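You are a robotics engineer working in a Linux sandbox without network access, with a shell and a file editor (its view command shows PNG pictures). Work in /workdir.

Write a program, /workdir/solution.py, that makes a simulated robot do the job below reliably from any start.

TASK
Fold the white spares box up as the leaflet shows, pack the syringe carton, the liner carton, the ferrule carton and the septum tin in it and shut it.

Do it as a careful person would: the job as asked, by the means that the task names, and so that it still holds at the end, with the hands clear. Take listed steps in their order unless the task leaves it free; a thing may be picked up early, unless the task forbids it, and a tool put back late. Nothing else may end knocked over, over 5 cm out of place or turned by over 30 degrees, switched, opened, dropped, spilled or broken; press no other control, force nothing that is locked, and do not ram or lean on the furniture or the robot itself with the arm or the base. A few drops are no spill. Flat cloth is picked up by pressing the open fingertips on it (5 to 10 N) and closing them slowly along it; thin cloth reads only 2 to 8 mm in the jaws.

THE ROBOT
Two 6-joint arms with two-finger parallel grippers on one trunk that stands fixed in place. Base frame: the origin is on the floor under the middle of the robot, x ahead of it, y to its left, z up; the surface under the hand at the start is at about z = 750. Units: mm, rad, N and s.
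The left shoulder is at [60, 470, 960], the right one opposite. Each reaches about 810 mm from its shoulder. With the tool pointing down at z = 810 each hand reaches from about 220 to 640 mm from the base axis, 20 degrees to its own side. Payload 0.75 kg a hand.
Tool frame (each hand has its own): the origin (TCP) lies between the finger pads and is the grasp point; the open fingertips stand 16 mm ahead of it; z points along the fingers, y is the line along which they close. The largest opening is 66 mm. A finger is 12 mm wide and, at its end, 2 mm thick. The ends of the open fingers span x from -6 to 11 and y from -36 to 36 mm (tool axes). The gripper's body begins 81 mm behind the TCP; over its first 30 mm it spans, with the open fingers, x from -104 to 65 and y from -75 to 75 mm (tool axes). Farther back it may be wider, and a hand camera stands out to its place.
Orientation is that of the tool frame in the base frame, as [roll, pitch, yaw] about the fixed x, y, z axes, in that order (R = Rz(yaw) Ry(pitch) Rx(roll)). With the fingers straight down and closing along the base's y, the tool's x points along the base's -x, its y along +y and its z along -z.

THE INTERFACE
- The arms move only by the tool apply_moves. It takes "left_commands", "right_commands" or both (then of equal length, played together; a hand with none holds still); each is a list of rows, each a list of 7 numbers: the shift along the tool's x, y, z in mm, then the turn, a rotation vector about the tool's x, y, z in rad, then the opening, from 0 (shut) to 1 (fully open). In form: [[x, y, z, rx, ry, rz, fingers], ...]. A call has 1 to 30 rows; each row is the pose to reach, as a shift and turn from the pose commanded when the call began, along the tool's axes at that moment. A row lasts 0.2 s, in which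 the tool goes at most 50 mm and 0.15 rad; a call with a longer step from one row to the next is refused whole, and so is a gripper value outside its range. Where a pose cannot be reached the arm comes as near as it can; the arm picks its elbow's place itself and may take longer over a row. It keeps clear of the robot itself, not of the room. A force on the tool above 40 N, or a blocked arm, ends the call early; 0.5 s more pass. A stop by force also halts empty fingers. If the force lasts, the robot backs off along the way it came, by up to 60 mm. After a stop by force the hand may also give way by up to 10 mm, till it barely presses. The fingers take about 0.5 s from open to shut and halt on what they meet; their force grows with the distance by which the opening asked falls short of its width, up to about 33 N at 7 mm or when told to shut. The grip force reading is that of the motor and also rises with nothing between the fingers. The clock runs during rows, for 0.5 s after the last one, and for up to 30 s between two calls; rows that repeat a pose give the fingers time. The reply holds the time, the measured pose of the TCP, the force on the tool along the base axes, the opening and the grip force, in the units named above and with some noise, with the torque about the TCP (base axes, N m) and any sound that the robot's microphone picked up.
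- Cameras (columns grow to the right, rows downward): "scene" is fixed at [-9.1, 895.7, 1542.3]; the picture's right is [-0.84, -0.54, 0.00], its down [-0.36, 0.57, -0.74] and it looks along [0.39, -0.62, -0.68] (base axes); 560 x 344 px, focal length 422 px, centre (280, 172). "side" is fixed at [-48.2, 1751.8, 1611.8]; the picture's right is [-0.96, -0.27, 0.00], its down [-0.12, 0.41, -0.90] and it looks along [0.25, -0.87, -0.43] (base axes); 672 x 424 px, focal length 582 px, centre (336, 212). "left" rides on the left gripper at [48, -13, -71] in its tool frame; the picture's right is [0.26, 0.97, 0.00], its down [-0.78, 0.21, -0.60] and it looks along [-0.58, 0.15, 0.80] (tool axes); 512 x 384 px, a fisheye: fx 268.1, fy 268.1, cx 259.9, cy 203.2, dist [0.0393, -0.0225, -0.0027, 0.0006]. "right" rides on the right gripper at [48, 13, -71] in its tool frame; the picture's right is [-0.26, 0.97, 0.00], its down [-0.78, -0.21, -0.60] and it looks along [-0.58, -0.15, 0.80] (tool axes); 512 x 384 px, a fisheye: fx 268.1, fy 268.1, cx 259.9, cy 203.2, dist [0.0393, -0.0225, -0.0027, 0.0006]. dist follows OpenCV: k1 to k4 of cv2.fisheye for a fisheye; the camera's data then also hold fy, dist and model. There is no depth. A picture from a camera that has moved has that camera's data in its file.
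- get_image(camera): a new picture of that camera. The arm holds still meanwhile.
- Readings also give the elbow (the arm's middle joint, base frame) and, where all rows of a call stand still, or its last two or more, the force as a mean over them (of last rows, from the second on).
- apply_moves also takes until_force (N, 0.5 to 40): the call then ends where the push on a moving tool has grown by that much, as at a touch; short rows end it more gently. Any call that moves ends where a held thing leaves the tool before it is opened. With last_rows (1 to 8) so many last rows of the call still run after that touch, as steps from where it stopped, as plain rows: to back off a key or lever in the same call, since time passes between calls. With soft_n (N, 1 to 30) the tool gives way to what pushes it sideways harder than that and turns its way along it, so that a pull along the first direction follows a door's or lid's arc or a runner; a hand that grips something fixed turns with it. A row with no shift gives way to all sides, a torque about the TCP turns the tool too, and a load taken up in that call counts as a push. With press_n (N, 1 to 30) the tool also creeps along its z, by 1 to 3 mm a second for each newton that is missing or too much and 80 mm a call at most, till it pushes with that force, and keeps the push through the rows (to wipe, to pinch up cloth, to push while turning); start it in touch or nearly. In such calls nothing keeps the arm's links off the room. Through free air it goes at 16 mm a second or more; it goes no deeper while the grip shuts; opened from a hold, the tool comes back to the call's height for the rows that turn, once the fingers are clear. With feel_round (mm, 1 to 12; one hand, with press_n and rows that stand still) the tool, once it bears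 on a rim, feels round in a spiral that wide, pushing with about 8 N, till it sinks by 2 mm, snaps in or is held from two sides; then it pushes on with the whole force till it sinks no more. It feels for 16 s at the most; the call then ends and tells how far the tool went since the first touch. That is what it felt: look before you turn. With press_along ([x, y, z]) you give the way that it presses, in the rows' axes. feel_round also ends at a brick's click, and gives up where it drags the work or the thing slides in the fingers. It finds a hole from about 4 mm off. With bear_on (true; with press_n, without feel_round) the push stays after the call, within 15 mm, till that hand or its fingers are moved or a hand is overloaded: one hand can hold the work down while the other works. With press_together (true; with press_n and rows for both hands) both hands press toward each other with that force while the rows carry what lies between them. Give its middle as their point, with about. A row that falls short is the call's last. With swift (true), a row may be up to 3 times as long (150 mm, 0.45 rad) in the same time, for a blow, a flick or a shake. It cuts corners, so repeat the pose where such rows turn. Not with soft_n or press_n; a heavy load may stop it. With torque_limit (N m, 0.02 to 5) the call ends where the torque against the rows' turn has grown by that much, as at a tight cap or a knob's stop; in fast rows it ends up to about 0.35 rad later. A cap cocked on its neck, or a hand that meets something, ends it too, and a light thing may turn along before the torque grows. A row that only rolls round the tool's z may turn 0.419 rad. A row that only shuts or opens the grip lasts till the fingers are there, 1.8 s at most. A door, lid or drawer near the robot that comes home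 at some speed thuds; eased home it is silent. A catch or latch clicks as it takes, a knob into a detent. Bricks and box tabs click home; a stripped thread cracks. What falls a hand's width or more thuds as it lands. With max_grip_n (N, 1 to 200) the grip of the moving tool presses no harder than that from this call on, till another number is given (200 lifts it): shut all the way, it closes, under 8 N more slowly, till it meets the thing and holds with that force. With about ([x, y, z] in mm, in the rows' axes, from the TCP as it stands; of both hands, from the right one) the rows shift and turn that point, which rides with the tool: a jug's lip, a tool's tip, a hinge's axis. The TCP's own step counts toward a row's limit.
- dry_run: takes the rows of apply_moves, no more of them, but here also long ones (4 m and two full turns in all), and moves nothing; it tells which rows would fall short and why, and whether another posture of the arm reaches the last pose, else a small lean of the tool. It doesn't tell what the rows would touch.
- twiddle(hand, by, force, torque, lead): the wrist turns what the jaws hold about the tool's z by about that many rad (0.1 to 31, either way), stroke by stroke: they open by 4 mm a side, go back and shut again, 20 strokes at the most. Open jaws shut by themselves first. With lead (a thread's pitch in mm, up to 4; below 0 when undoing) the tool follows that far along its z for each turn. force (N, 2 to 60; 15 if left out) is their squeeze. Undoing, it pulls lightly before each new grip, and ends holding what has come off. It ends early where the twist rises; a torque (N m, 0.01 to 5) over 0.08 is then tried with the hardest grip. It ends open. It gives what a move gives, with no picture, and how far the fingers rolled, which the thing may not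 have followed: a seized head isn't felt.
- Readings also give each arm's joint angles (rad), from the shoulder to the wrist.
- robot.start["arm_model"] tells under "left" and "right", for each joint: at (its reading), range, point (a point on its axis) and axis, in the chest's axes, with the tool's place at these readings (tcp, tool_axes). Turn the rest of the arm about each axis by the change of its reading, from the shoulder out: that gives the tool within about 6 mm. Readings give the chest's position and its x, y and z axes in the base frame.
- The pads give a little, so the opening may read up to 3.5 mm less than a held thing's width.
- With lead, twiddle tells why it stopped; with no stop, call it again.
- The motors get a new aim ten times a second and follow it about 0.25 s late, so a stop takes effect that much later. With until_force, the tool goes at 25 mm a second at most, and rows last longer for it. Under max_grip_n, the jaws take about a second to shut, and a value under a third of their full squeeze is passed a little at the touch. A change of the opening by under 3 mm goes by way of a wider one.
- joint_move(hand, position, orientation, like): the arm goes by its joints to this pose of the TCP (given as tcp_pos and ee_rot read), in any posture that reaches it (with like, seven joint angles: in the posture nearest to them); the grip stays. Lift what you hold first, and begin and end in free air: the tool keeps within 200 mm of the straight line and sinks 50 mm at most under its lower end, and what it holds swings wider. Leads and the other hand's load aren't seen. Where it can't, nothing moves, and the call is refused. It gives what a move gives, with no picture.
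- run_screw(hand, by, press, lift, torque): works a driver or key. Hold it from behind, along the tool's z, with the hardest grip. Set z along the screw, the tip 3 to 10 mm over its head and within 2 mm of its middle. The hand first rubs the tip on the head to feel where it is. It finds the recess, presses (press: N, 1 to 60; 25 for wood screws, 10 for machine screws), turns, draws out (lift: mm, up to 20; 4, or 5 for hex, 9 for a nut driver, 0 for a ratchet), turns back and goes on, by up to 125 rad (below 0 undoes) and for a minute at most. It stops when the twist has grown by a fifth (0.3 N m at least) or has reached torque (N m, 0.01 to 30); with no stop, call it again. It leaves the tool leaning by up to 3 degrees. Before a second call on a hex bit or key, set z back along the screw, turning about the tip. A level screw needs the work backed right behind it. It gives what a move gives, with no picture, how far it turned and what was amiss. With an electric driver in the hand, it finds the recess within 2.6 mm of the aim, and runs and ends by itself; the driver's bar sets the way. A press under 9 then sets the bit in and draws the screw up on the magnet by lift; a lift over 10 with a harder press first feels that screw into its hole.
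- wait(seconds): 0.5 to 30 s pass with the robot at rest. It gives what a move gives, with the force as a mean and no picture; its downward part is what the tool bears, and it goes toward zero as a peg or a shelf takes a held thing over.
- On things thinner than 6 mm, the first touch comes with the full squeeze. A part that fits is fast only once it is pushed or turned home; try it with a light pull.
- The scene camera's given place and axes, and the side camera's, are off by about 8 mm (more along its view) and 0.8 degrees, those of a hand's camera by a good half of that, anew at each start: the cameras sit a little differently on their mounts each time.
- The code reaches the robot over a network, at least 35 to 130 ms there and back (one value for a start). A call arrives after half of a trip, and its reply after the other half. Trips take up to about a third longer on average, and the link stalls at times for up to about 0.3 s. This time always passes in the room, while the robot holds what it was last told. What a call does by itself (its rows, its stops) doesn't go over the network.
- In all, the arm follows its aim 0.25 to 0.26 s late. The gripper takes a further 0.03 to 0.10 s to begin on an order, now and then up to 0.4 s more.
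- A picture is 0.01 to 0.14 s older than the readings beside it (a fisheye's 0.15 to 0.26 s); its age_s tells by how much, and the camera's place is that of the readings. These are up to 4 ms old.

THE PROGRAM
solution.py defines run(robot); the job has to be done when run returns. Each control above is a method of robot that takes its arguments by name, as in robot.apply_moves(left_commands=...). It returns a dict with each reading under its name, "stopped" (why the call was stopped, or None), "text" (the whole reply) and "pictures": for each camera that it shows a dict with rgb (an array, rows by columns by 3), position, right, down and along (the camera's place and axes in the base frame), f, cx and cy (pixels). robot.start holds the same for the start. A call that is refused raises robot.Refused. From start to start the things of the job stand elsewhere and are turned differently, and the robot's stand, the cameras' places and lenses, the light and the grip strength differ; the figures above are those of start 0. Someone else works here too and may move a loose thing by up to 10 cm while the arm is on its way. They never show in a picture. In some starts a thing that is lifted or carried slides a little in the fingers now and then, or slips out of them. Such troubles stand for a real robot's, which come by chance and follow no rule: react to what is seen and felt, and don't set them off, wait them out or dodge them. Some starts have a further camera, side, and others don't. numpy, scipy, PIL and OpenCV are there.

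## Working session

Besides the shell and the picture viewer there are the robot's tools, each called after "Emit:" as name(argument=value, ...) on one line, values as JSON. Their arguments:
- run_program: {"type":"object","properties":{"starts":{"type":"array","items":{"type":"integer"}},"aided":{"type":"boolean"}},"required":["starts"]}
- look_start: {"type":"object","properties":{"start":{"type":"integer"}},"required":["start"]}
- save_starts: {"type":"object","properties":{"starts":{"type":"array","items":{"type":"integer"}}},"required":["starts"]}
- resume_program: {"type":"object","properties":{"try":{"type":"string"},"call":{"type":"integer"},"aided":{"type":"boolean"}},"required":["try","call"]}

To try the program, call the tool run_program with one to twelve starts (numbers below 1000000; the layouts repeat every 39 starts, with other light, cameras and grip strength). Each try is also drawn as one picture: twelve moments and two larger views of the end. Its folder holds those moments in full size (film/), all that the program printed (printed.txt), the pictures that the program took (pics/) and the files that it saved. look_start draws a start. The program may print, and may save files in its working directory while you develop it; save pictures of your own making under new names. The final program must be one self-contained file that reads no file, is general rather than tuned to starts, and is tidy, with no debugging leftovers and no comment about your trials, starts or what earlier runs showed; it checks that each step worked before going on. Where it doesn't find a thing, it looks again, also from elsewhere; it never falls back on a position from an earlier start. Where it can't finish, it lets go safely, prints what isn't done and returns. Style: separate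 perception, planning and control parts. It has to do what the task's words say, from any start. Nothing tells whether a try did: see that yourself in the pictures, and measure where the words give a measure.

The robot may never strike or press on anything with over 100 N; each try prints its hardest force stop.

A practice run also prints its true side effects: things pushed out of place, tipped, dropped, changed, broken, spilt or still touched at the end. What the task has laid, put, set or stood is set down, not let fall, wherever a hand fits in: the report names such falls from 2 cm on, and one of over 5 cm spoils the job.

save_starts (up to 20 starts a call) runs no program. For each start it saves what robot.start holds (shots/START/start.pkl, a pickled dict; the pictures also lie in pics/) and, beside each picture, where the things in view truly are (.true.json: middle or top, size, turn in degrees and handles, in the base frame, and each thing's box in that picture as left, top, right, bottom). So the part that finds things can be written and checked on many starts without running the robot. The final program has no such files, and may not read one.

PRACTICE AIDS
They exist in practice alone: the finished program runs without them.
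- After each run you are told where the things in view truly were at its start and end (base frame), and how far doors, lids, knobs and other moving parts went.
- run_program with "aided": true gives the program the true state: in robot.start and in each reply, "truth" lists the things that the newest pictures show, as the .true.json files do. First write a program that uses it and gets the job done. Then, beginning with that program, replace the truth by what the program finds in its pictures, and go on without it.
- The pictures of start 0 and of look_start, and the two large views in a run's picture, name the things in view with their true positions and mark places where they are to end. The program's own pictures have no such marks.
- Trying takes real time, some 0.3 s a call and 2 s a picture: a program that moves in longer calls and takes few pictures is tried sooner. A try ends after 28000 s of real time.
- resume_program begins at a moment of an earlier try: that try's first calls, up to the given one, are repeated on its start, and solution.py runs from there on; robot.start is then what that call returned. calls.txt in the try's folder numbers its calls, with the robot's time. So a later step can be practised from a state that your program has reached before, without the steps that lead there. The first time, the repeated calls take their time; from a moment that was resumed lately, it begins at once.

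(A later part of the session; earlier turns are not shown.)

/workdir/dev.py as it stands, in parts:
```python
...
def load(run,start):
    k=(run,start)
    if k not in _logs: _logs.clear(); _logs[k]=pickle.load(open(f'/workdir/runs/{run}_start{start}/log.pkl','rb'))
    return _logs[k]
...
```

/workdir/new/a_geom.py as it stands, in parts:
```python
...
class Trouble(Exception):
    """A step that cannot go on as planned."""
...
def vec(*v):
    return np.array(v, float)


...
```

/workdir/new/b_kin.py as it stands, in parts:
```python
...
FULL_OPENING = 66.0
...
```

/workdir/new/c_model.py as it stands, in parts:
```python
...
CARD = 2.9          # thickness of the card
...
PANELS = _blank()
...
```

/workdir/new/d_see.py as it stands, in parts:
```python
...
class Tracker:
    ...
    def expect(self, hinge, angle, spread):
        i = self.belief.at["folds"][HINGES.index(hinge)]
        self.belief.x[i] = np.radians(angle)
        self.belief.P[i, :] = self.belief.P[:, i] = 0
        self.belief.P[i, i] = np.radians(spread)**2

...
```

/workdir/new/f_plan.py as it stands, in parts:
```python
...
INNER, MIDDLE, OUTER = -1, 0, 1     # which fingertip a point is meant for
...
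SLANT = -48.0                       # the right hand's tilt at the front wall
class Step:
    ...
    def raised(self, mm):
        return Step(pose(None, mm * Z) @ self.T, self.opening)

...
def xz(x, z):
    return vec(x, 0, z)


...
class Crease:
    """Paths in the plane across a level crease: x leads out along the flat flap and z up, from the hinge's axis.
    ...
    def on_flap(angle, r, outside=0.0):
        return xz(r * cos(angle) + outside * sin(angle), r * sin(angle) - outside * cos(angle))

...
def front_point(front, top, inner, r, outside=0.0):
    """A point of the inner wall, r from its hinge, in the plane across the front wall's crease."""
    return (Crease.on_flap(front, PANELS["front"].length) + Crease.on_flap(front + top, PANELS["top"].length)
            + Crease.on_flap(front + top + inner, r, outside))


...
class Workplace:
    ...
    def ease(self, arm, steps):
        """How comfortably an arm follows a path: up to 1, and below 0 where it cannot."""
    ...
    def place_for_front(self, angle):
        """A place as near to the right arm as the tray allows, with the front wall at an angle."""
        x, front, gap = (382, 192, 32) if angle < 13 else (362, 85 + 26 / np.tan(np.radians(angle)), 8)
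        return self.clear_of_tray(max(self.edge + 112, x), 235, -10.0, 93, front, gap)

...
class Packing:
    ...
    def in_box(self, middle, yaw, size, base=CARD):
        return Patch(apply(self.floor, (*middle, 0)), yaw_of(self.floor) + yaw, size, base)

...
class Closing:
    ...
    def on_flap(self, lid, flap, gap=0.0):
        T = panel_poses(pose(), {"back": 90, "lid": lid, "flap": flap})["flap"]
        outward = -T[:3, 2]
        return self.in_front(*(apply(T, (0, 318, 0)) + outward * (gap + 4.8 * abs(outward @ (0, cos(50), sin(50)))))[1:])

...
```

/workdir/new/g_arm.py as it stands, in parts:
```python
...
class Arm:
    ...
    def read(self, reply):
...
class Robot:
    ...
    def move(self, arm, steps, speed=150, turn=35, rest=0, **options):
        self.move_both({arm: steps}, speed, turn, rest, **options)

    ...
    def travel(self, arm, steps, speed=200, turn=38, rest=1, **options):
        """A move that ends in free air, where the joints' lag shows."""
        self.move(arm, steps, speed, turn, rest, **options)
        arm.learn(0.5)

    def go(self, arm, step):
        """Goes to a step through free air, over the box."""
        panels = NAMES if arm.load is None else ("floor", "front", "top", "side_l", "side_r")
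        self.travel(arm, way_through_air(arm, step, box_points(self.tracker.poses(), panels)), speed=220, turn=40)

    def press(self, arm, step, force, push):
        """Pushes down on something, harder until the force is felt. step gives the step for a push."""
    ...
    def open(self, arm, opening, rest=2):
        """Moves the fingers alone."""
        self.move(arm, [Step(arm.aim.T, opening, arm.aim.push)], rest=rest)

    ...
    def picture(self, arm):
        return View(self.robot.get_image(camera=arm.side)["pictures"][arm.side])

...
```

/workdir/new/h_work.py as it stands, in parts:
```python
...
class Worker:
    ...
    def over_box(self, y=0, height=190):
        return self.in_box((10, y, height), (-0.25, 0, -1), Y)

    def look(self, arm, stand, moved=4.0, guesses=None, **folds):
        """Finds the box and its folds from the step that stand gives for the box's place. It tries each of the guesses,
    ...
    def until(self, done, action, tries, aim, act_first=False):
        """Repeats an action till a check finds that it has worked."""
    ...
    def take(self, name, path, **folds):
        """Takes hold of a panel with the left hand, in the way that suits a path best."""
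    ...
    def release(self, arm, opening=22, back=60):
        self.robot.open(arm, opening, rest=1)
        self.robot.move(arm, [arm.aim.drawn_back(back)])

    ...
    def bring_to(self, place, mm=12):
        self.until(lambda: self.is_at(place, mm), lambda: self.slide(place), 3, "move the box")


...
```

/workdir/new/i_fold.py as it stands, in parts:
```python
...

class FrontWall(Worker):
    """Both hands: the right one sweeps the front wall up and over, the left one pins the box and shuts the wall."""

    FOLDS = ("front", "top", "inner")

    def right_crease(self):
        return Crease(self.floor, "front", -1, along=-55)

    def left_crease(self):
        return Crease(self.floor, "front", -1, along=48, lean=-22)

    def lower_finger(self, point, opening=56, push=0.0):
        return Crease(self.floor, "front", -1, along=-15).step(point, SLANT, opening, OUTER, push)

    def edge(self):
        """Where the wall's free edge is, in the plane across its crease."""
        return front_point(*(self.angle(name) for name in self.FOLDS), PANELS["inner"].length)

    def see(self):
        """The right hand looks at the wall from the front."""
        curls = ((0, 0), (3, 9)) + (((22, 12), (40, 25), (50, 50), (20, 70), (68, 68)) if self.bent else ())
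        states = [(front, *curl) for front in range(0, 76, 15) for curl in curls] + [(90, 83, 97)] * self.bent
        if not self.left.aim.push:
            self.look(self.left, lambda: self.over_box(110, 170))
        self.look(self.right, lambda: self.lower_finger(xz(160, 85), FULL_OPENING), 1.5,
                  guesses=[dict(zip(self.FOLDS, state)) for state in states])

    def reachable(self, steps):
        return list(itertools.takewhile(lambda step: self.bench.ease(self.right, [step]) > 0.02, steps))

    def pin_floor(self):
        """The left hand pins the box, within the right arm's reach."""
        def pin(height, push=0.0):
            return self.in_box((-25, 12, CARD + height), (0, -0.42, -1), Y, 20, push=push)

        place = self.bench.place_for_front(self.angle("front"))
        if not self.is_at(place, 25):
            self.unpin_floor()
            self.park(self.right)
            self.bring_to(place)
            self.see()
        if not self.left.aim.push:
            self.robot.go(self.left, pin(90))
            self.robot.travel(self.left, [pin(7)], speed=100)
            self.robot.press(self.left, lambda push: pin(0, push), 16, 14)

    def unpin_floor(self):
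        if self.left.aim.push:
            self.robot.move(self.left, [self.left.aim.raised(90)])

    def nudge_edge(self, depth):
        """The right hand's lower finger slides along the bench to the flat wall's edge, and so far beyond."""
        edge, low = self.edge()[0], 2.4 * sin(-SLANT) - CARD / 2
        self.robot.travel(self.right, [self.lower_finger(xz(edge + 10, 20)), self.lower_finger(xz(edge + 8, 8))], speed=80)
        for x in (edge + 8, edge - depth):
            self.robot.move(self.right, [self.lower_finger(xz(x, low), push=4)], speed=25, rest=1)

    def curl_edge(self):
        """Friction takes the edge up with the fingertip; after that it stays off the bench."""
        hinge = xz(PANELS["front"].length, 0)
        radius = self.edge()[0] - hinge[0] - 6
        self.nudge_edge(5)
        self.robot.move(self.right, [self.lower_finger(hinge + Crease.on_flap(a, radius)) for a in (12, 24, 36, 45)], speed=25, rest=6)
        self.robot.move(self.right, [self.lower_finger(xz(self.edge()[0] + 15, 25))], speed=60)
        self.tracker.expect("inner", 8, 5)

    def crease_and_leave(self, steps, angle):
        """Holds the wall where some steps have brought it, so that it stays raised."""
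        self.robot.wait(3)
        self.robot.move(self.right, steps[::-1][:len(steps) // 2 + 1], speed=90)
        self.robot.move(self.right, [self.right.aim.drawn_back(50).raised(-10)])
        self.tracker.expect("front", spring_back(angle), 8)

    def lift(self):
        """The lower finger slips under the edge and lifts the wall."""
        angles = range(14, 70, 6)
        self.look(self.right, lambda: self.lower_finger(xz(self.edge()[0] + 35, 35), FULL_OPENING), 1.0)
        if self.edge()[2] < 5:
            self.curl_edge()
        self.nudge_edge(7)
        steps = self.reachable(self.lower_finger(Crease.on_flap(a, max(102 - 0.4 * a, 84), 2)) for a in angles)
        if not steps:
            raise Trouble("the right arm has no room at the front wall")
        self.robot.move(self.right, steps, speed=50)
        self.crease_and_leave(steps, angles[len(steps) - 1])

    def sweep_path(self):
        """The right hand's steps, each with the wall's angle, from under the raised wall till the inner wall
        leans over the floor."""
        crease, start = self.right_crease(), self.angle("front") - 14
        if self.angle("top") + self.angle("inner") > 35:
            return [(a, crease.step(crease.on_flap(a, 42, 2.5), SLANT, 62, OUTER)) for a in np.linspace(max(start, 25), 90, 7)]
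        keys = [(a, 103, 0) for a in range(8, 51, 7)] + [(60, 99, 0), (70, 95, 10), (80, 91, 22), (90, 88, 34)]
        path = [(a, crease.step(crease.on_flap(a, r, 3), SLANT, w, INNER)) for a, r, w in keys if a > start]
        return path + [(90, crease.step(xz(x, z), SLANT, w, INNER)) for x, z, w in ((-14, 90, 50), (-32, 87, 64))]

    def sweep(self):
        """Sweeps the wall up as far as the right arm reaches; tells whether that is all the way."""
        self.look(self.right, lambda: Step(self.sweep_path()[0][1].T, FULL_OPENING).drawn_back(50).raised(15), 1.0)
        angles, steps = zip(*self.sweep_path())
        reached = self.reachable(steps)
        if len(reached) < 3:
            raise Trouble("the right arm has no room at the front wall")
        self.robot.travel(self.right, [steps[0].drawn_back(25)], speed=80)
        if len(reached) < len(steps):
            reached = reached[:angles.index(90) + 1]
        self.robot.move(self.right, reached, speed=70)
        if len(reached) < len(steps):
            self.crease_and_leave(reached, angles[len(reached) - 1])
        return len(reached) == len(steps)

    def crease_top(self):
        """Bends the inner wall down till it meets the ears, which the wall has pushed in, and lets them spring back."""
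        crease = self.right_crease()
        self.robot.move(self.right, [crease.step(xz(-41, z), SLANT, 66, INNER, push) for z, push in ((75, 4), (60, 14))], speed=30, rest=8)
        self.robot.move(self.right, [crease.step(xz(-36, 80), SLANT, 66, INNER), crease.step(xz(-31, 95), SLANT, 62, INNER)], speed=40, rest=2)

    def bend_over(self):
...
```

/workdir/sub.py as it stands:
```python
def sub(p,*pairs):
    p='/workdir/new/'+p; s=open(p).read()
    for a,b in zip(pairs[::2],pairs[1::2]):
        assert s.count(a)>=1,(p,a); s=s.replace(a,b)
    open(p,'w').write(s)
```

```bash
cd /workdir; ./tq 089 268 194 290; echo; ./tq 089 270 230 310
```

```text
195 pin_floor L(-25,11,11 w20 F4) @379,235,1,y-11 
196 pin_floor L(-25,10,7 w19 F20) R(-21,-214,103 w65 F4) 
198 SEE lift r 10 0.82 d(3,-0,y0)
199 nudge_edg R(-15,-181,30 w56 F6) 
200 nudge_edg R(-16,-180,22 w56 F7) 
201 nudge_edg R(-13,-172,22 w57 g3 F18) 
202 curl_edge L(-24,16,6 w20 F22) R(-8,-156,57 w56 g2 F-0) @383,239,0,y-10 t14 i27
203 curl_edge R(-18,-190,41 w56 F-7) t-1 i8
204 nudge_edg R(-15,-179,31 w56 F6) 
205 nudge_edg R(-15,-180,23 w56 F4) 
206 nudge_edg R(-14,-169,22 w56 F10) 
207 lift R(-14,-99,97 w56 F4) sr81 f55 t8 i18
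209 crease_an R(-19,-136,68 w56 F-6) f29 t1 i10
210 crease_an R(-22,-173,90 w56 F-7) f28
212 SEE see r 10 0.80 d(2,-1,y-0) f29/28 t3/1 i9/10
214 SEE sweep r 12 0.90 d(4,1,y-0)
215 sweep L(-26,10,7 w19 F18) R(-55,-203,42 w0 g26 F6) 
216 sweep R(-52,-72,68 w64 F6) sr80 f93 t15 i26 lf108
217 crease_to R(-52,-61,40 w65 g4 F15) t44 i37 lf107
218 crease_to R(-54,-75,70 w64 F-7) sr81 f83 t27 i28 lf92
219 bend_over R(-54,-66,38 w63 g4 F11) sr82 f78 t45 i58 lf93
220 insist R(-54,-70,28 w53 g4 F8) sr88 f79 t39 i81 lf88
221 insist L(-28,6,7 w19 F16) R(-56,-75,25 w41 g14 F2) @382,234,0,y-9 sr90 f84 t23 i110 lf89
222 insist i111
223 insist f85 t24
224 bend_over L(-31,1,7 w18 F16) R(-58,-82,24 w35 g28 F-2) @378,229,1,y-9 f88 t14 i128 lf90
225 shut_wall L(-28,9,80 w20 F-8) R(-58,-86,22 w20 g5 F2) @379,228,32,y-10 f90 t39 i125 b-2
228 shut_wall L(48,-70,62 w50 F4) b-3
229 shut_wall L(51,-74,45 w47 F17) R(-54,-88,21 w20 g4 F4) @385,223,32,y-12 t40 i126
230 shut_wall L(54,-78,40 w42 F27) @388,220,31,y-13 sr89 t43 i127 b-2
231 shut_wall L(48,-76,18 w19 F12) R(-50,-89,21 w20 g6 F5) @393,216,32,y-15 t41 i126 b-3
232 shut_wall L(48,-77,16 w8 F7) sr88 i124
233 press_hom L(48,-77,13 w8 F3) R(-54,-85,25 w34 F0) @395,212,17,y-19 f89 t34 i121 b1
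234 press_hom R(-56,-108,87 w30 F-6) @382,195,0,y-13 f87 t31 i109 b0 lf89
235 beside L(49,-78,11 w13 F4) @381,190,1,y-13 f86 t30 i107
236 press_hom R(-54,-71,66 w0 g26 F3) t31
237 press_hom R(-55,-72,43 w0 g26 F4) 
238 press_hom R(-55,-71,43 w0 g26 F9) 
239 press_hom R(-55,-67,40 w0 g26 F12) t32
240 press_hom R(-55,-62,35 w0 g25 F14) t33 i106
241 press_hom t34 i104 b-2
242 press_hom R(-56,-62,32 w0 g26 F20) @381,189,5,y-13 t36 i103 b-3
243 beside L(48,-80,9 w6 F3) f85 i100
244 beside L(47,-80,10 w11 F2) R(-57,-62,29 w0 g26 F18) 
245 beside L(47,-80,10 w7 F-0) @380,186,5,y-13 
246 beside L(47,-80,10 w10 F0) 
247 beside L(48,-80,10 w6 F1) sr89 t37
248 beside L(48,-80,10 w11 F1) 
249 beside L(47,-80,10 w6 F0) 
250 beside L(48,-81,10 w11 F1) R(-57,-62,26 w0 g26 F17) 
251 roll_over R(-57,-58,36 w15 F-0) @377,178,0,y-12 sr88 f81 t29 i96 b0
252 roll_over R(-58,-123,97 w20 F-6) @374,174,0,y-11 sr84 f48 t23 i75 lf88
256 SEE see l 25 0.94 d(5,-0,y-1) f53/48!! t30/23!! i70/75!! sl88/84!! lf92/88!! lb85/76!!
258 SEE see l 29 0.89 d(4,-0,y-1) t28/23!! i69/75!! sl88/84!! lb86/76!!
260 SEE see r 13 0.90 d(3,-1,y-1) f50/48 t22/23 i73/75 lf92/88!! lb85/76!!
263 SEE take l 24 0.90 d(3,1,y-1) lf92/88?!! lb85/76?!!
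264 take L(94,-0,38 w26 F3) R(65,-555,208 w66 F-2) wr0
265 take L(94,-0,38 w2 g33 F4) @371,175,0,y-12 
266 slide L(70,59,44 w2 g33 F-4) @360,235,4,y-10 sr82
270 SEE slide l 29 0.89 d(5,-0,y0) lf92/88!! lb85/76!!
272 SEE see l 30 0.89 d(5,0,y0) lf92/88?!! lb85/76!!
274 SEE see r 17 0.92 d(4,0,y-0) f49/48 t22/23 i72/75 lf92/88!! lb84/76!!
276 pin_floor L(-23,12,11 w20 F5) @359,236,0,y-10 
277 pin_floor L(-23,12,6 w20 F18) R(-11,-216,114 w66 F3) 
279 SEE sweep r 12 0.88 d(4,1,y-0) lf92/88!! lb84/76!!
280 sweep R(-55,-115,59 w62 F6) 
281 sweep R(-55,-66,62 w62 F4) f85 lf89
282 crease_to R(-55,-64,32 w66 g2 F7) sr84 f75 t25 i86 lf90
283 crease_to R(-57,-73,70 w62 F-9) f77 t22 i75 lf88
284 bend_over R(-56,-67,33 w63 g2 F9) sr85 f72 t26 i87 lf91
285 insist R(-56,-69,29 w52 g3 F8) sr90 f75 t25 i97 lf89
286 insist R(-56,-72,32 w44 g31 F4) f76 t14 i108
287 insist t15
288 bend_over R(-56,-80,40 w31 g30 F2) @360,233,0,y-10 f77 t14 i109
289 shut_wall L(-28,11,76 w20 F-8) b-1

231 SEE see r 26 0.93 d(2,4,y0) f-2/0 t-0/1 i6/1!!
233 pin_floor L(-23,12,10 w20 F4) @387,343,1,y-11 
234 pin_floor L(-25,12,6 w20 F23) R(-10,-208,123 w66 F3) 
236 SEE lift r 12 0.86 d(3,5,y0)
237 nudge_edg R(-15,-180,32 w56 F6) 
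238 nudge_edg R(-14,-180,21 w56 F6) 
239 nudge_edg R(-12,-169,21 w56 F8) f1
240 curl_edge R(-13,-154,53 w56 F3) f15 t8 i7
241 curl_edge R(-18,-184,57 w56 F-8) f0 t0 i0
242 nudge_edg R(-16,-180,30 w56 F7) 
243 nudge_edg R(-17,-181,21 w56 F7) 
244 nudge_edg L(-24,14,7 w20 F5) R(-12,-169,21 w57 F-2)  STOP (right hand): force at 40 N (the r
Trying again to lock the front wall: stopped in row 4 (right hand): the force on the tool passed its limit at 40 N (the readings are from after the st
254 SEE see l 29 0.92 d(3,5,y1) i5/0!!
256 SEE see r 25 0.95 d(2,5,y1) f-1/0 t1/-0 i1/0
258 pin_floor L(-26,11,10 w20 F5) R(-17,-220,105 w66 F-7) @390,349,0,y-11 
259 pin_floor L(-24,12,6 w19 F24) 
261 SEE lift r 9 0.82 d(2,5,y1)
262 nudge_edg R(-16,-183,23 w56 F6) 
263 nudge_edg R(-15,-180,21 w56 F9) 
264 nudge_edg R(-13,-171,21 w56 g2 F17) 
265 curl_edge L(-24,15,7 w20 F-4) R(-10,-165,37 w59 F-2) @393,353,0,y-10 f4 t4 i4 STOP (right hand): force at 40 N (the r
Trying again to lock the front wall: stopped in row 11 (right hand): the force on the tool passed its limit at 40 N (the readings are from after the s
275 SEE see l 29 0.85 d(2,6,y1)
277 SEE see r 27 0.95 d(2,6,y0) f-0/1 t1/1 i0/1
279 pin_floor L(-26,12,11 w20 F6) @396,358,0,y-10 f1 t1 i1
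280 pin_floor L(-26,13,7 w19 F24) R(-16,-220,112 w66 F-5) 
282 SEE lift r 10 0.88 d(3,6,y0)
283 nudge_edg R(-16,-180,28 w56 F5) 
284 nudge_edg R(-17,-181,21 w56 F8) 
285 nudge_edg R(-13,-169,21 w56 F10) f2
286 curl_edge R(-13,-153,50 w56 F3) f14 t7 i6
287 curl_edge R(-16,-187,46 w56 F-8) f0 t0 i1
288 nudge_edg R(-14,-181,28 w56 F6) 
289 nudge_edg R(-15,-181,21 w56 F8) 
290 nudge_edg L(-25,14,7 w20 F6) R(-12,-169,22 w60 F2) i0 STOP (right hand): force at 40 N (the r
Trying again to lock the front wall: stopped in row 4 (right hand): the force on the tool passed its limit at 40 N (the readings are from after the st
300 SEE see l 30 0.90 d(2,5,y1)
302 SEE see r 26 0.95 d(2,5,y1) f-1/1 t1/-0 i1/0
306 SEE take l 26 0.93 d(2,5,y1)
307 take L(95,-1,40 w26 F4) R(51,-755,206 w66 F-1) @400,366,0,y-10 f1
308 take L(95,-1,40 w2 g33 F8) 
309 slide L(87,-24,43 w2 g33 F-5) @388,346,2,y-11 sr84
```

```bash
cd /workdir; cp -r new new_bak3; python3 - <<'EOF'
s=open('new/i_fold.py').read()
k=s.index('class FrontWall')
s=s[:k]+'''class FrontWall(Worker):
    """The left hand pins the box while the right one sweeps the front wall up and over. Then the right hand
    bears on the wall's ridge while the left one shuts the wall."""

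    FOLDS = ("front", "top", "inner")
    SWEEP = [(8, 1, 1), (20, 5, 4), (32, 10, 9), (45, 17, 15), (58, 26, 22), (68, 38, 33), (77, 49, 45), (86, 58, 54)]

    def state(self):
        return vec(*(self.angle(name) for name in self.FOLDS))

    def finger(self, point, opening, push=0.0):
        """A step for the right hand's lower fingertip."""
        return Crease(self.floor, "front", -1, along=-55).step(point, SLANT, opening, OUTER, push)

    def on_wall(self, state, gap=0.0, push=0.0):
        """The right hand's lower fingertip on the inner wall. The upper one keeps off the wall's edge till that has gone by."""
        slope = sum(state)
        point = front_point(*state, np.interp(slope, (20, 100), (34, 28)), CARD / 2 + gap)
        thickness = Crease.on_flap(180 + SLANT, 2.4) * (slope > 180 + SLANT)
        return self.finger(point + thickness, np.interp(slope, (20, 70, 150, 190), (60, 36, 36, 4)), push)

    def astride(self, x, z, opening, push=0.0):
        """A step for the left hand's inner fingertip."""
        return Crease(self.floor, "front", -1, along=48, lean=-22).step(xz(x, z), 0, opening, INNER, push)

    def see(self):
        """Both hands look at the wall."""
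        curls = ((0, 0), (10, 8)) + (((22, 20), (35, 30), (50, 50), (25, 70)) if self.bent else ())
        states = [(front, *curl) for front in range(0, 61, 15) for curl in curls] + [(90, 83, 97)] * self.bent
        self.look(self.left, lambda: self.over_box(110, 170))
        self.look(self.right, lambda: self.finger(xz(160, 85), FULL_OPENING), 1.5, [dict(zip(self.FOLDS, state)) for state in states])

    def pin_floor(self):
        def pin(height, push=0.0):
            return self.in_box((-25, 12, CARD + height), (0, -0.42, -1), Y, 20, push=push)

        self.robot.go(self.left, pin(90))
        self.robot.travel(self.left, [pin(7)], speed=100)
        self.robot.press(self.left, lambda push: pin(0, push), 16, 14)

    def unpin_floor(self):
        self.robot.move(self.left, [self.left.aim.raised(80)])

    def slip_under(self):
        """The left hand lifts the box by a side, and sets it down with the flat wall on the right hand's lower finger."""
        edge = front_point(*self.state(), PANELS["inner"].length)[0]
        self.look(self.right, lambda: self.finger(xz(edge + 35, 35), FULL_OPENING), 1.0)
        self.robot.travel(self.right, [self.finger(xz(edge + 10, z), FULL_OPENING) for z in (20, 5)], speed=80)
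        grip = self.take("side_r", lambda grip: [grip.step(), grip.step().raised(25)])
        self.robot.move(self.left, [grip.step().raised(25)], speed=60, rest=1, carrying=True)
        self.robot.move(self.right, [self.finger(xz(edge - 16, 4), FULL_OPENING)], speed=50, rest=1)
        self.robot.move(self.left, [grip.step()], speed=40, rest=1)
        self.release(self.left)
        self.tracker.expect("front", 8, 3)

    def sweep(self):
        """Sweeps the wall up and over as far as the right arm reaches; tells whether that is all the way."""
        now = self.state()
        states = [np.maximum(state, now) for state in self.SWEEP if state[0] > now[0] + 3]
        steps = list(itertools.takewhile(lambda step: self.bench.ease(self.right, [step]) > 0.02, map(self.on_wall, states)))
        if len(steps) == len(states):
            self.bent = True
            for step in steps[-4:]:
                self.robot.move(self.right, steps[:-4] * (step is steps[-4]) + [step], speed=50, rest=1)
            self.robot.move(self.right, [self.on_wall(states[-1], -3, 10)], speed=25, rest=2)
            for name, angle in zip(self.FOLDS, (84, 70, 45)):
                self.tracker.expect(name, angle, 6)
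            return True
        raise Trouble("the right arm has no room at the front wall")

    def shut_wall(self):
        """The left hand goes down astride the double wall and shuts it."""
        arm, robot = self.left, self.robot
        robot.go(arm, self.astride(-38, 80, 56))
        robot.picture(arm)
        robot.travel(arm, [self.astride(-38, 55, 56)], speed=70)
        for x, z, opening, push in ((-40, 36, 50, 2), (-34, 24, 42, 3), (-25, 16, 31, 3), (-15, 12, 20, 3), (-7, 11, 8, 3)):
            robot.move(arm, [self.astride(x, z, opening, push)], speed=25, rest=1)
        for opening in (11, 6) * 3:
            if robot.clicks < 2:
                robot.move(arm, [self.astride(-3.4 - opening / 2, 11, opening, 6)], rest=4)

    def roll_over(self):
        if self.state()[0] < 13:
            self.slip_under()
        self.pin_floor()
        if not self.sweep():
            return
        self.robot.clicks = 0
        self.unpin_floor()
        self.shut_wall()
        self.robot.move(self.right, [self.right.aim.raised(12), self.finger(xz(40, 100), 20)], speed=80)
        self.release(self.left, 40, 80)
        self.expect_wall(self.robot.clicks > 1)

    def expect_wall(self, locked):
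        names = self.FOLDS + ("side_l", "side_r", "ear_lf", "ear_rf")
        for name, angle in zip(names, (90, 82, 97, 89, 89, 90, 90) if locked else (53, 45, 55, 85, 85, 90, 90)):
            self.tracker.expect(name, angle, 2 if locked else 5)

    def locked(self):
        """Whether the rolled wall stays shut with the hands off it."""
        self.see()
        return self.angle("front") > 82 and self.angle("top") + self.angle("inner") > 150

    def fold(self):
        self.bent = False
        self.bring_to(self.bench.place_for_front(0))
        self.until(self.locked, self.roll_over, 8, "lock the front wall", act_first=True)
'''
open('new/i_fold.py','w').write(s)
EOF
cat lim.py; cat mk; cat > res89 <<'EOF'
RESUME={s:f'/workdir/runs/089_start{s}/state_ears.pkl' for s in (236,246,250,252,266,268,270)}
EOF
cp res89 res89.py; ./mk res89.py "LAST='front'" "LIMIT={'lock the front wall':1}" lim.py; for s in 236 246 252 266 268; do grep -n "^STATE ears" runs/089_start$s/more.txt; done; sed -n 200,203p runs/089_start236/calls.txt
```

```text
_until = Worker.until
def _limited(self, done, action, tries, aim, act_first=False): return _until(self, done, action, min(tries, LIMIT.get(aim, 99)), aim, act_first)
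Worker.until = _limited
#!/bin/bash
# mk [python lines to append]
cd /workdir; cat new/[a-y]_*.py new/z_dev.py > solution.py; for l in "$@"; do if [ -f "$l" ]; then cat "$l"; else echo "$l"; fi; done >> solution.py; python3 -m py_compile solution.py && echo ok
ok
204:STATE ears call 201 413s cpu 50 real 509
244:STATE ears call 238 471s cpu 48 real 569
273:STATE ears call 265 534s cpu 51 real 608
218:STATE ears call 214 430s cpu 50 real 515
184:STATE ears call 180 397s cpu 34 real 495
200 413.1 s apply_moves
201 413.3 s get_image
202 418.9 s apply_moves
203 419.0 s get_image
```

Emit:
resume_program(try="089_start236", call=201, aided=true)

```text
start 236: the program ran to its end; ended at 505 s after 51 calls; force stops 0; side effects: none; picture: runs/090_start236/film.png
truly, at the start (base frame, mm): white spares box middle [460.0, 214.0, 751.0], turned -14.0 degrees; syringe carton middle [535.0, -89.0, 764.0], turned -82.0 degrees; white spares box inside top [460.0, 216.0, 753.0], turned -14.0 degrees; liner carton middle [454.0, -86.0, 763.0], turned -87.0 degrees; ferrule carton middle [368.0, -63.0, 763.0], turned -80.0 degrees; septum tin middle [376.0, -149.0, 764.0], turned -84.0 degrees; grey picking tray middle [447.0, -97.0, 756.0], turned -84.0 degrees; white spares box left side middle [345.0, 242.0, 751.0], turned to 0.0 degrees (shut 90.0, open 0.0); white spares box left front ear middle [320.0, 138.0, 751.0], turned to -0.0 degrees (shut 90.0, open 0.0); white spares box front wall middle [435.0, 109.0, 751.0], turned to -0.0 degrees (shut 90.0, open 0.0); white spares box wall top middle [428.0, 80.0, 751.0], turned to -0.0 degrees (shut 90.0, open 0.0); white spares box inner wall middle [421.0, 52.0, 751.0], turned to -0.0 degrees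 (shut 90.0, open 0.0); white spares box left back ear middle [370.0, 347.0, 751.0], turned to 0.0 degrees (shut 90.0, open 0.0); white spares box back wall middle [485.0, 320.0, 751.0], turned to -0.0 degrees (shut 90.0, open 0.0); white spares box right side middle [575.0, 187.0, 751.0], turned to 0.0 degrees (shut 90.0, open 0.0); white spares box right front ear middle [550.0, 82.0, 751.0], turned to -0.0 degrees (shut 90.0, open 0.0)
truly, at the end (base frame, mm): white spares box middle [392.0, 249.0, 752.0], turned -14.0 degrees; syringe carton middle [535.0, -89.0, 764.0], turned -82.0 degrees; white spares box inside top [393.0, 251.0, 753.0], turned -14.0 degrees; liner carton middle [454.0, -86.0, 763.0], turned -87.0 degrees; ferrule carton middle [368.0, -63.0, 763.0], turned -80.0 degrees; septum tin middle [376.0, -149.0, 764.0], turned -84.0 degrees; white spares box inner wall middle [351.0, 87.0, 753.0], turned to 0.7 degrees (shut 90.0, open 0.0); white spares box right back ear middle [479.0, 313.0, 783.0], turned to 78.9 degrees (shut 90.0, open 0.0); white spares box wall top middle [358.0, 115.0, 752.0], turned to 0.8 degrees (shut 90.0, open 0.0); white spares box left back ear middle [349.0, 344.0, 781.0], turned to 83.6 degrees (shut 90.0, open 0.0); white spares box left front ear middle [308.0, 184.0, 781.0], turned to 79.3 degrees (shut 90.0, open 0.0); white spares box back wall middle [419.0, 354.0, 752.0], turned to -0.2 degrees (shut 90.0, open 0.0); white spares box front wall middle [366.0, 144.0, 752.0], turned to 0.5 degrees (shut 90.0, open 0.0); white spares box right side middle [486.0, 225.0, 778.0], turned to 78.7 degrees (shut 90.0, open 0.0); white spares box left side middle [301.0, 272.0, 778.0], turned to 84.3 degrees (shut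 90.0, open 0.0); white spares box right front ear middle [438.0, 148.0, 783.0], turned to 74.1 degrees (shut 90.0, open 0.0)
truly, parts that move: white spares box left side turns from 90 (shut) to 0 (open) degrees: 0 at the start, 0 to 143.9 on the way, 84.3 at the end; white spares box left front ear turns from 90 (shut) to 0 (open) degrees: -0 at the start, -16.7 to 159.1 on the way, 79.3 at the end; white spares box front wall turns from 90 (shut) to 0 (open) degrees: -0 at the start, -0.4 to 1.9 on the way, 0.5 at the end; white spares box wall top turns from 90 (shut) to 0 (open) degrees: -0 at the start, -0.2 to 1 on the way, 0.8 at the end; white spares box inner wall turns from 90 (shut) to 0 (open) degrees: -0 at the start, -0.1 to 0.8 on the way, 0.7 at the end; white spares box left back ear turns from 90 (shut) to 0 (open) degrees: 0 at the start, -16.9 to 159.9 on the way, 83.6 at the end; white spares box back wall turns from 90 (shut) to 0 (open) degrees: -0 at the start, -1.5 to 1.2 on the way, -0.2 at the end; white spares box right side turns from 90 (shut) to 0 (open) degrees: 0 at the start, 0 to 143.3 on the way, 78.7 at the end
```

```bash
cd /workdir; SKIP=go ./tq 090 236 208 260
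```

```text
208 release L(105,-0,102 w22 F-8) @388,233,1,y-10 
210 SEE slide l 28 0.90 d(-0,2,y-0)
212 SEE slip_under r 23 0.87 d(-1,2,y-0)
213 slip_unde R(-53,-178,36 w66 F5) 
215 SEE take l 22 0.93 d(-2,3,y-0)
216 take L(97,-0,40 w26 F5) 
217 take L(96,-1,39 w2 g33 F10) 
218 slip_unde L(97,-1,65 w2 g33 F-7) @389,233,16,y-10 sr76
219 slip_unde L(100,8,66 w2 g33 F-8) R(-57,-155,28 w66 F8) @397,247,16,y-13 sr77 b-1
220 slip_unde L(100,9,41 w2 g33 F6) @395,248,2,y-13 sr84 f2 t1 i1 b-2
221 release L(95,-1,38 w22 F3) f1 b0
222 release L(104,-1,100 w22 F-7) R(-57,-152,29 w66 F6) 
224 pin_floor L(-25,12,11 w20 F6) f0
225 pin_floor L(-25,12,6 w19 F21) 
226 sweep R(-54,-93,94 w36 F3) 
227 sweep R(-54,-66,91 w36 F2) 
228 sweep R(-54,-54,74 w20 F3) 
229 sweep R(-54,-50,55 w3 F4) 
230 sweep R(-49,-50,52 w2 F8) lf83
231 unpin_flo L(-24,13,82 w20 F-7) R(-49,-51,49 w2 F9) @393,251,1,y-13 lf81
234 shut_wall L(48,-71,54 w56 F5) 
235 shut_wall L(47,-66,36 w50 F4) 
236 shut_wall L(50,-69,25 w42 F3) 
237 shut_wall L(49,-73,16 w31 F3) 
238 shut_wall L(50,-77,12 w20 F3) 
239 shut_wall L(50,-78,12 w8 F5) sr82
240 shut_wall L(49,-79,10 w11 F4) 
241 shut_wall L(47,-78,8 w6 F3) 
242 shut_wall L(47,-78,8 w11 F4) 
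243 shut_wall L(46,-78,7 w6 F2) sr81
244 shut_wall L(47,-78,6 w12 F2) sr80
245 shut_wall L(47,-78,6 w7 F1) 
246 roll_over R(-56,-112,118 w20 F-5) sr79 lf79
247 release L(46,-78,6 w40 F2) 
248 release L(78,-78,86 w40 F-0) 
250 SEE see l 18 0.80 d(-2,2,y-0) f51/0!! t42/1!! i53/1!! rf81/74!!
252 SEE see r 27 0.86 d(-1,2,y0) f-3/0 t4/1 i2/1 rf82/74!!
TROUBLE could not lock the front wall
```

```bash
cd /workdir; python3 - <<'EOF'
from sub import sub
sub('i_fold.py','''self.take("side_r", lambda grip: [grip.step(), grip.step().raised(25)])
        self.robot.move(self.left, [grip.step().raised(25)]''','''self.take("side_l", lambda grip: [grip.step(), grip.step().raised(32)])
        self.robot.move(self.left, [grip.step().raised(32)]''')
EOF
./mk res89.py "LAST='front'" "LIMIT={'lock the front wall':1}" lim.py
```

```text
ok
```

Emit:
resume_program(try="089_start236", call=201, aided=true)

```text
start 236: the program ran to its end; ended at 492 s after 42 calls; force stops 1, the hardest at 40 N; side effects: none; picture: runs/091_start236/film.png
truly, at the start (base frame, mm): white spares box middle [460.0, 214.0, 751.0], turned -14.0 degrees; syringe carton middle [535.0, -89.0, 764.0], turned -82.0 degrees; white spares box inside top [460.0, 216.0, 753.0], turned -14.0 degrees; liner carton middle [454.0, -86.0, 763.0], turned -87.0 degrees; ferrule carton middle [368.0, -63.0, 763.0], turned -80.0 degrees; septum tin middle [376.0, -149.0, 764.0], turned -84.0 degrees; grey picking tray middle [447.0, -97.0, 756.0], turned -84.0 degrees; white spares box left side middle [345.0, 242.0, 751.0], turned to 0.0 degrees (shut 90.0, open 0.0); white spares box left front ear middle [320.0, 138.0, 751.0], turned to -0.0 degrees (shut 90.0, open 0.0); white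 spares box front wall middle [435.0, 109.0, 751.0], turned to -0.0 degrees (shut 90.0, open 0.0); white spares box wall top middle [428.0, 80.0, 751.0], turned to -0.0 degrees (shut 90.0, open 0.0); white spares box inner wall middle [421.0, 52.0, 751.0], turned to -0.0 degrees (shut 90.0, open 0.0); white spares box left back ear middle [370.0, 347.0, 751.0], turned to 0.0 degrees (shut 90.0, open 0.0); white spares box back wall middle [485.0, 320.0, 751.0], turned to -0.0 degrees (shut 90.0, open 0.0); white spares box right side middle [575.0, 187.0, 751.0], turned to 0.0 degrees (shut 90.0, open 0.0); white spares box right front ear middle [550.0, 82.0, 751.0], turned to -0.0 degrees (shut 90.0, open 0.0)
truly, at the end (base frame, mm): white spares box middle [403.0, 288.0, 751.0], turned -15.0 degrees; syringe carton middle [535.0, -89.0, 764.0], turned -82.0 degrees; white spares box inside top [403.0, 290.0, 753.0], turned -15.0 degrees; liner carton middle [454.0, -86.0, 763.0], turned -87.0 degrees; ferrule carton middle [368.0, -63.0, 763.0], turned -80.0 degrees; septum tin middle [376.0, -149.0, 764.0], turned -84.0 degrees; white spares box inner wall middle [371.0, 164.0, 823.0], turned to 0.3 degrees (shut 90.0, open 0.0); white spares box wall top middle [375.0, 179.0, 799.0], turned to 1.2 degrees (shut 90.0, open 0.0); white spares box right back ear middle [497.0, 351.0, 787.0], turned to 78.9 degrees (shut 90.0, open 0.0); white spares box front wall middle [379.0, 195.0, 774.0], turned to 56.3 degrees (shut 90.0, open 0.0); white spares box left front ear middle [311.0, 232.0, 787.0], turned to 91.6 degrees (shut 90.0, open 0.0); white spares box left back ear middle [351.0, 386.0, 787.0], turned to 83.6 degrees (shut 90.0, open 0.0); white spares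 box back wall middle [430.0, 393.0, 751.0], turned to 0.0 degrees (shut 90.0, open 0.0); white spares box lid middle [456.0, 493.0, 751.0], turned to 0.0 degrees (shut 90.0, open 0.0); white spares box right side middle [502.0, 263.0, 776.0], turned to 66.9 degrees (shut 90.0, open 0.0); white spares box right front ear middle [456.0, 194.0, 787.0], turned to 90.4 degrees (shut 90.0, open 0.0)
truly, parts that move: white spares box left side turns from 90 (shut) to 0 (open) degrees: 0 at the start, 0 to 81.9 on the way, 67.4 at the end; white spares box left front ear turns from 90 (shut) to 0 (open) degrees: -0 at the start, -0 to 150.3 on the way, 91.6 at the end; white spares box front wall turns from 90 (shut) to 0 (open) degrees: -0 at the start, -0 to 106 on the way, 56.3 at the end; white spares box wall top turns from 90 (shut) to 0 (open) degrees: -0 at the start, -0 to 6.9 on the way, 1.2 at the end; white spares box inner wall turns from 90 (shut) to 0 (open) degrees: -0 at the start, -6.8 to 5.8 on the way, 0.3 at the end; white spares box left back ear turns from 90 (shut) to 0 (open) degrees: 0 at the start, 0 to 83.6 on the way, 83.6 at the end; white spares box back wall turns from 90 (shut) to 0 (open) degrees: -0 at the start, -0.5 to 1.3 on the way, 0 at the end; white spares box right side turns from 90 (shut) to 0 (open) degrees: 0 at the start, 0 to 82.2 on the way, 66.9 at the end
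```

```bash
cd /workdir; SKIP=go ./tq 091 236 215 260
```

```text
215 SEE take l 13 0.81 d(-2,0,y-0)
216 take L(-96,-0,41 w26 F6) R(-52,-175,36 w66 F5) @388,235,1,y-10 
217 take L(-96,0,40 w2 g33 F6) 
218 slip_unde L(-96,0,72 w2 g33 F-10) @388,235,19,y-10 
219 slip_unde R(-53,-153,32 w66 F7) 
220 slip_unde L(-96,0,41 w2 g33 F6) @390,235,1,y-10 f7 t3 i3
221 release L(-97,0,40 w22 F6) @390,236,4,y-10 f3 t2 i2 b1
222 release L(-104,-1,98 w22 F-9) 
224 pin_floor L(-25,12,10 w20 F4) 
225 pin_floor L(-24,13,6 w19 F20) @390,237,0,y-10 f7 t3 i3 b0
226 sweep R(-54,-94,93 w36 F3) sr80 f67 t7 i6 lf85
227 sweep R(-53,-66,93 w36 F5) f87 t6 i5 lf89
228 sweep R(-53,-51,90 w25 g19 F13) sr70 f105 t0 i-7 lf150
229 sweep L(-23,16,7 w20 F4) R(-52,-43,90 w29 g13 F2) @392,240,0,y-10 sr65 f106 t1 i-4 lf143 STOP (right hand): force at 40 N (the r
Trying again to lock the front wall: stopped in row 3 (right hand): the force on the tool passed its limit at 40 N (the readings are from after the st
230 let_go L(-21,14,13 w40 F-8) @393,243,0,y-11 f104 i-2 lf136
231 let_go lf135
232 let_go L(-20,32,69 w40 F-9) f103 i-1 lf132
233 let_go R(-52,-44,105 w47 F-6) @403,285,3,y-14 sr67 f66 i0 b1 lf92
235 let_go R(-55,-78,148 w47 F-4) @403,288,0,y-15 f56 b0
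237 jump R(-55,-78,144 w47 F3) 
239 SEE see l 13 0.68 d(-3,3,y0) f10/56!! sl79/67!! lf86/92!! sr82/67!! rf80/90!!
241 SEE see l 19 0.80 d(-3,3,y0) f10/56!! sl78/67!! lf85/92!! sr82/67?!! rf80/90!!
243 SEE see r 11 0.74 d(-2,2,y1) f58/56 t-0/1 i-0/0 sl77/67?!! lf86/92!! sr81/67!! rf80/90!!
TROUBLE could not lock the front wall
```

```bash
cd /workdir; python3 - <<'EOF'
from sub import sub
sub('i_fold.py','''SWEEP = [(8, 1, 1), (20, 5, 4), (32, 10, 9), (45, 17, 15), (58, 26, 22), (68, 38, 33), (77, 49, 45), (86, 58, 54)]''',
'''SWEEP = [(12, 3, 3), (25, 6, 5), (40, 7, 6), (55, 7, 6), (70, 7, 6), (82, 8, 7), (91, 18, 10), (91, 38, 12), (88, 58, 13), (86, 76, 13), (85, 94, 13)]''',
'''front_point(*state, np.interp(slope, (20, 100), (34, 28)), CARD / 2 + gap)''','''front_point(*state, np.interp(slope, (20, 60), (35, 39)), CARD / 2 + gap)''',
'''np.interp(slope, (20, 70, 150, 190), (60, 36, 36, 4))''','''np.interp(slope, (20, 70), (60, 28))''',
'''            for step in steps[-4:]:
                self.robot.move(self.right, steps[:-4] * (step is steps[-4]) + [step], speed=50, rest=1)
            self.robot.move(self.right, [self.on_wall(states[-1], -3, 10)], speed=25, rest=2)
''','''            for step in steps[-5:]:
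                self.robot.move(self.right, steps[:-5] * (step is steps[-5]) + [step], speed=50, rest=1)
            self.robot.move(self.right, [self.on_wall(states[-1], 0, 4)], speed=25, rest=2)
''','(84, 70, 45)','(84, 90, 15)',
'''        robot.travel(arm, [self.astride(-38, 55, 56)], speed=70)
        for x, z, opening, push in ((-40, 36, 50, 2), (-34, 24, 42, 3), (-25, 16, 31, 3), (-15, 12, 20, 3), (-7, 11, 8, 3)):''',
'''        robot.travel(arm, [self.astride(-41, 55, 56)], speed=70)
        for x, z, opening, push in ((-42, 38, 52, 2), (-37, 25, 44, 3), (-27, 16, 32, 3), (-16, 12, 20, 3), (-7, 11, 8, 3)):''')
EOF
./mk res89.py "LAST='front'" "LIMIT={'lock the front wall':1}" lim.py
```

```text
ok
```

Emit:
resume_program(try="089_start236", call=201, aided=true)

```text
start 236: the program ran to its end; ended at 510 s after 52 calls; force stops 0; side effects: none; picture: runs/092_start236/film.png
truly, at the start (base frame, mm): white spares box middle [460.0, 214.0, 751.0], turned -14.0 degrees; syringe carton middle [535.0, -89.0, 764.0], turned -82.0 degrees; white spares box inside top [460.0, 216.0, 753.0], turned -14.0 degrees; liner carton middle [454.0, -86.0, 763.0], turned -87.0 degrees; ferrule carton middle [368.0, -63.0, 763.0], turned -80.0 degrees; septum tin middle [376.0, -149.0, 764.0], turned -84.0 degrees; grey picking tray middle [447.0, -97.0, 756.0], turned -84.0 degrees; white spares box left side middle [345.0, 242.0, 751.0], turned to 0.0 degrees (shut 90.0, open 0.0); white spares box left front ear middle [320.0, 138.0, 751.0], turned to -0.0 degrees (shut 90.0, open 0.0); white spares box front wall middle [435.0, 109.0, 751.0], turned to -0.0 degrees (shut 90.0, open 0.0); white spares box wall top middle [428.0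, 80.0, 751.0], turned to -0.0 degrees (shut 90.0, open 0.0); white spares box inner wall middle [421.0, 52.0, 751.0], turned to -0.0 degrees (shut 90.0, open 0.0); white spares box left back ear middle [370.0, 347.0, 751.0], turned to 0.0 degrees (shut 90.0, open 0.0); white spares box back wall middle [485.0, 320.0, 751.0], turned to -0.0 degrees (shut 90.0, open 0.0); white spares box right side middle [575.0, 187.0, 751.0], turned to 0.0 degrees (shut 90.0, open 0.0); white spares box right front ear middle [550.0, 82.0, 751.0], turned to -0.0 degrees (shut 90.0, open 0.0)
truly, at the end (base frame, mm): white spares box middle [393.0, 230.0, 752.0], turned -10.0 degrees; syringe carton middle [535.0, -89.0, 764.0], turned -82.0 degrees; white spares box inside top [393.0, 232.0, 753.0], turned -10.0 degrees; liner carton middle [454.0, -86.0, 763.0], turned -87.0 degrees; ferrule carton middle [368.0, -63.0, 763.0], turned -80.0 degrees; septum tin middle [376.0, -149.0, 764.0], turned -84.0 degrees; white spares box right back ear middle [470.0, 302.0, 779.0], turned to 78.9 degrees (shut 90.0, open 0.0); white spares box left back ear middle [345.0, 322.0, 779.0], turned to 83.6 degrees (shut 90.0, open 0.0); white spares box wall top middle [380.0, 153.0, 805.0], turned to 74.4 degrees (shut 90.0, open 0.0); white spares box left front ear middle [318.0, 164.0, 779.0], turned to 89.6 degrees (shut 90.0, open 0.0); white spares box back wall middle [412.0, 337.0, 752.0], turned to -0.1 degrees (shut 90.0, open 0.0); white spares box front wall middle [379.0, 150.0, 778.0], turned to 89.7 degrees (shut 90.0, open 0.0); white spares box inner wall middle [380.0, 157.0, 780.0], turned to 104.6 degrees (shut 90.0, open 0.0); white spares box right side middle [484.0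, 215.0, 778.0], turned to 88.5 degrees (shut 90.0, open 0.0); white spares box lid middle [430.0, 439.0, 751.0], turned to 0.1 degrees (shut 90.0, open 0.0); white spares box left side middle [302.0, 246.0, 778.0], turned to 88.5 degrees (shut 90.0, open 0.0)
truly, parts that move: white spares box left side turns from 90 (shut) to 0 (open) degrees: 0 at the start, 0 to 90 on the way, 88.5 at the end; white spares box left front ear turns from 90 (shut) to 0 (open) degrees: -0 at the start, -0 to 114.2 on the way, 89.6 at the end; white spares box front wall turns from 90 (shut) to 0 (open) degrees: -0 at the start, -0 to 93.3 on the way, 89.7 at the end; white spares box wall top turns from 90 (shut) to 0 (open) degrees: -0 at the start, -0 to 96.4 on the way, 74.4 at the end; white spares box inner wall turns from 90 (shut) to 0 (open) degrees: -0 at the start, -0 to 106.9 on the way, 104.6 at the end; white spares box left back ear turns from 90 (shut) to 0 (open) degrees: 0 at the start, 0 to 83.6 on the way, 83.6 at the end; white spares box back wall turns from 90 (shut) to 0 (open) degrees: -0 at the start, -0.5 to 1.2 on the way, -0.1 at the end; white spares box right side turns from 90 (shut) to 0 (open) degrees: 0 at the start, 0 to 90 on the way, 88.5 at the end
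```

```bash
cd /workdir; SKIP=go ./tq 092 236 225 260
```

```text
225 pin_floor L(-25,13,6 w19 F24) @390,239,0,y-10 f7 t3 i3 b0
226 sweep L(-25,12,6 w18 F19) R(-54,-52,108 w28 F3) sr80 f92 t10 i8 lf100
227 sweep R(-55,-36,100 w28 F3) f93 t25 i13 lf114
228 sweep R(-55,-29,92 w28 F6) t38
229 sweep R(-55,-24,85 w28 F7) t51 lf109
230 sweep R(-55,-23,78 w27 F9) sr82 f92 t58 i16 lf106
231 sweep R(-55,-25,74 w27 F10) sr83 f90 t65 i17 lf104
232 unpin_flo L(-23,13,80 w20 F-7) sr84 t66 lf105
235 shut_wall L(50,-67,58 w56 F9) R(-51,-27,67 w28 F7) @392,235,0,y-9 sr86 f91 t70 i22 lf107
236 shut_wall L(49,-70,50 w53 F18) R(-52,-29,59 w28 F4) sr88 t56 i52 lf104
237 shut_wall L(46,-67,25 w44 F6) R(-55,-30,56 w28 F3) @391,228,0,y-10 sr89 f90 t87 i46 lf92
238 shut_wall L(48,-74,19 w32 g2 F5) sr90 f89 t96 i53 lf90
239 shut_wall L(50,-77,18 w22 g16 F10) @394,228,0,y-10 i64
240 shut_wall L(50,-79,18 w19 g29 F11) sr89 t85 i80
241 shut_wall L(50,-79,18 w18 g25 F16) R(-56,-30,54 w28 F3) t82 i85
242 shut_wall t81 i86
243 shut_wall i87
244 shut_wall t80 i88
245 shut_wall sr88 t79 i89
246 shut_wall i90
247 roll_over L(49,-81,17 w8 g19 F12) R(-57,-112,117 w20 F-5) @393,231,1,y-10 f90 t73 i107
248 release L(45,-80,8 w41 F2) t74 i105
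249 release L(76,-80,85 w41 F-0) 
251 SEE see l 19 0.81 d(-2,2,y-0) f56/90!! t48/74!! i58/105!!
253 SEE see r 29 0.96 d(-1,2,y-0) f89/90 t82/74!! i97/105!!
STATE front call 253 510s cpu 9 real 257
DONE
```

```bash
cd /workdir; W=200 KEEPR='s/xxx//' ./tr 092 236 237 249; python3 - <<'EOF'
import pickle
L=pickle.load(open('runs/092_start236/log.pkl','rb'))
for k in (41,46,47):
    print(k+201, L[k][0], [l for l in L[k][2]['text'].split('\n') if not l.startswith(('left','right','chest','clock'))][:6])
EOF
```

```text
237 484s shut_wall L(46,-67.4,25.2 w44.0 g1 F6) R(-55,-29.5,56.2 w28.3 g0 F3) | 391,228,0,y-10 sl=89 sr=89 f=90 t=87 i=46 lf=92 rf=92 
238 486s shut_wall L(48,-74.3,18.8 w32.1 g2 F5) R(-55,-29.8,55.4 w28.3 g0 F3) | 392,227,0,y-10 sl=90 sr=90 f=89 t=96 i=53 lf=90 rf=90 
239 487s shut_wall L(50,-77.2,18.0 w22.4 g16 F10) R(-55,-30.0,55.0 w28.3 g0 F3) | 394,228,0,y-10 i=64 
240 488s shut_wall L(50,-78.8,18.3 w18.9 g29 F11) R(-55,-30.1,54.5 w28.3 g0 F4) | 394,228,0,y-10 sl=89 sr=89 t=85 i=80 
241 490s shut_wall L(50,-79.3,18.1 w17.8 g25 F16) R(-56,-30.3,53.6 w28.3 g0 F3) | 394,228,0,y-10 t=82 i=85 
242 491s shut_wall L(50,-79.4,18.1 w17.5 g24 F16) R(-56,-30.4,53.3 w27.7 g0 F4) | 394,228,0,y-10 t=81 i=86 
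243 493s shut_wall L(50,-79.4,18.1 w17.5 g23 F15) R(-56,-30.4,53.4 w28.0 g0 F5) | 394,228,0,y-10 i=87 
244 495s shut_wall L(50,-79.5,18.1 w17.1 g23 F14) R(-56,-30.4,53.4 w28.0 g0 F5) | 394,228,0,y-10 t=80 i=88 
245 496s shut_wall L(50,-79.6,18.1 w16.8 g22 F16) R(-56,-30.3,53.5 w28.0 g0 F4) | 394,228,0,y-10 sl=88 sr=88 t=79 i=89 
246 498s shut_wall L(50,-79.7,18.1 w16.5 g22 F16) R(-56,-30.3,53.5 w28.0 g0 F4) | 394,228,0,y-10 i=90 
247 501s roll_over L(49,-80.7,17.1 w8.4 g19 F12) R(-57,-112.2,117.1 w19.7 g0 F-5) | 393,231,1,y-10 f=90 t=73 i=107 
248 502s release L(45,-79.7,8.3 w40.6 g0 F2) R(-56,-112.4,117.5 w19.7 g0 F-5) | 393,230,1,y-10 t=74 i=105 
249 503s release L(76,-80.1,85.2 w40.6 g0 F-0) R(-56,-112.5,117.8 w19.7 g0 F-5) | 393,230,1,y-10 
242 apply_moves []
247 apply_moves []
248 apply_moves []
```

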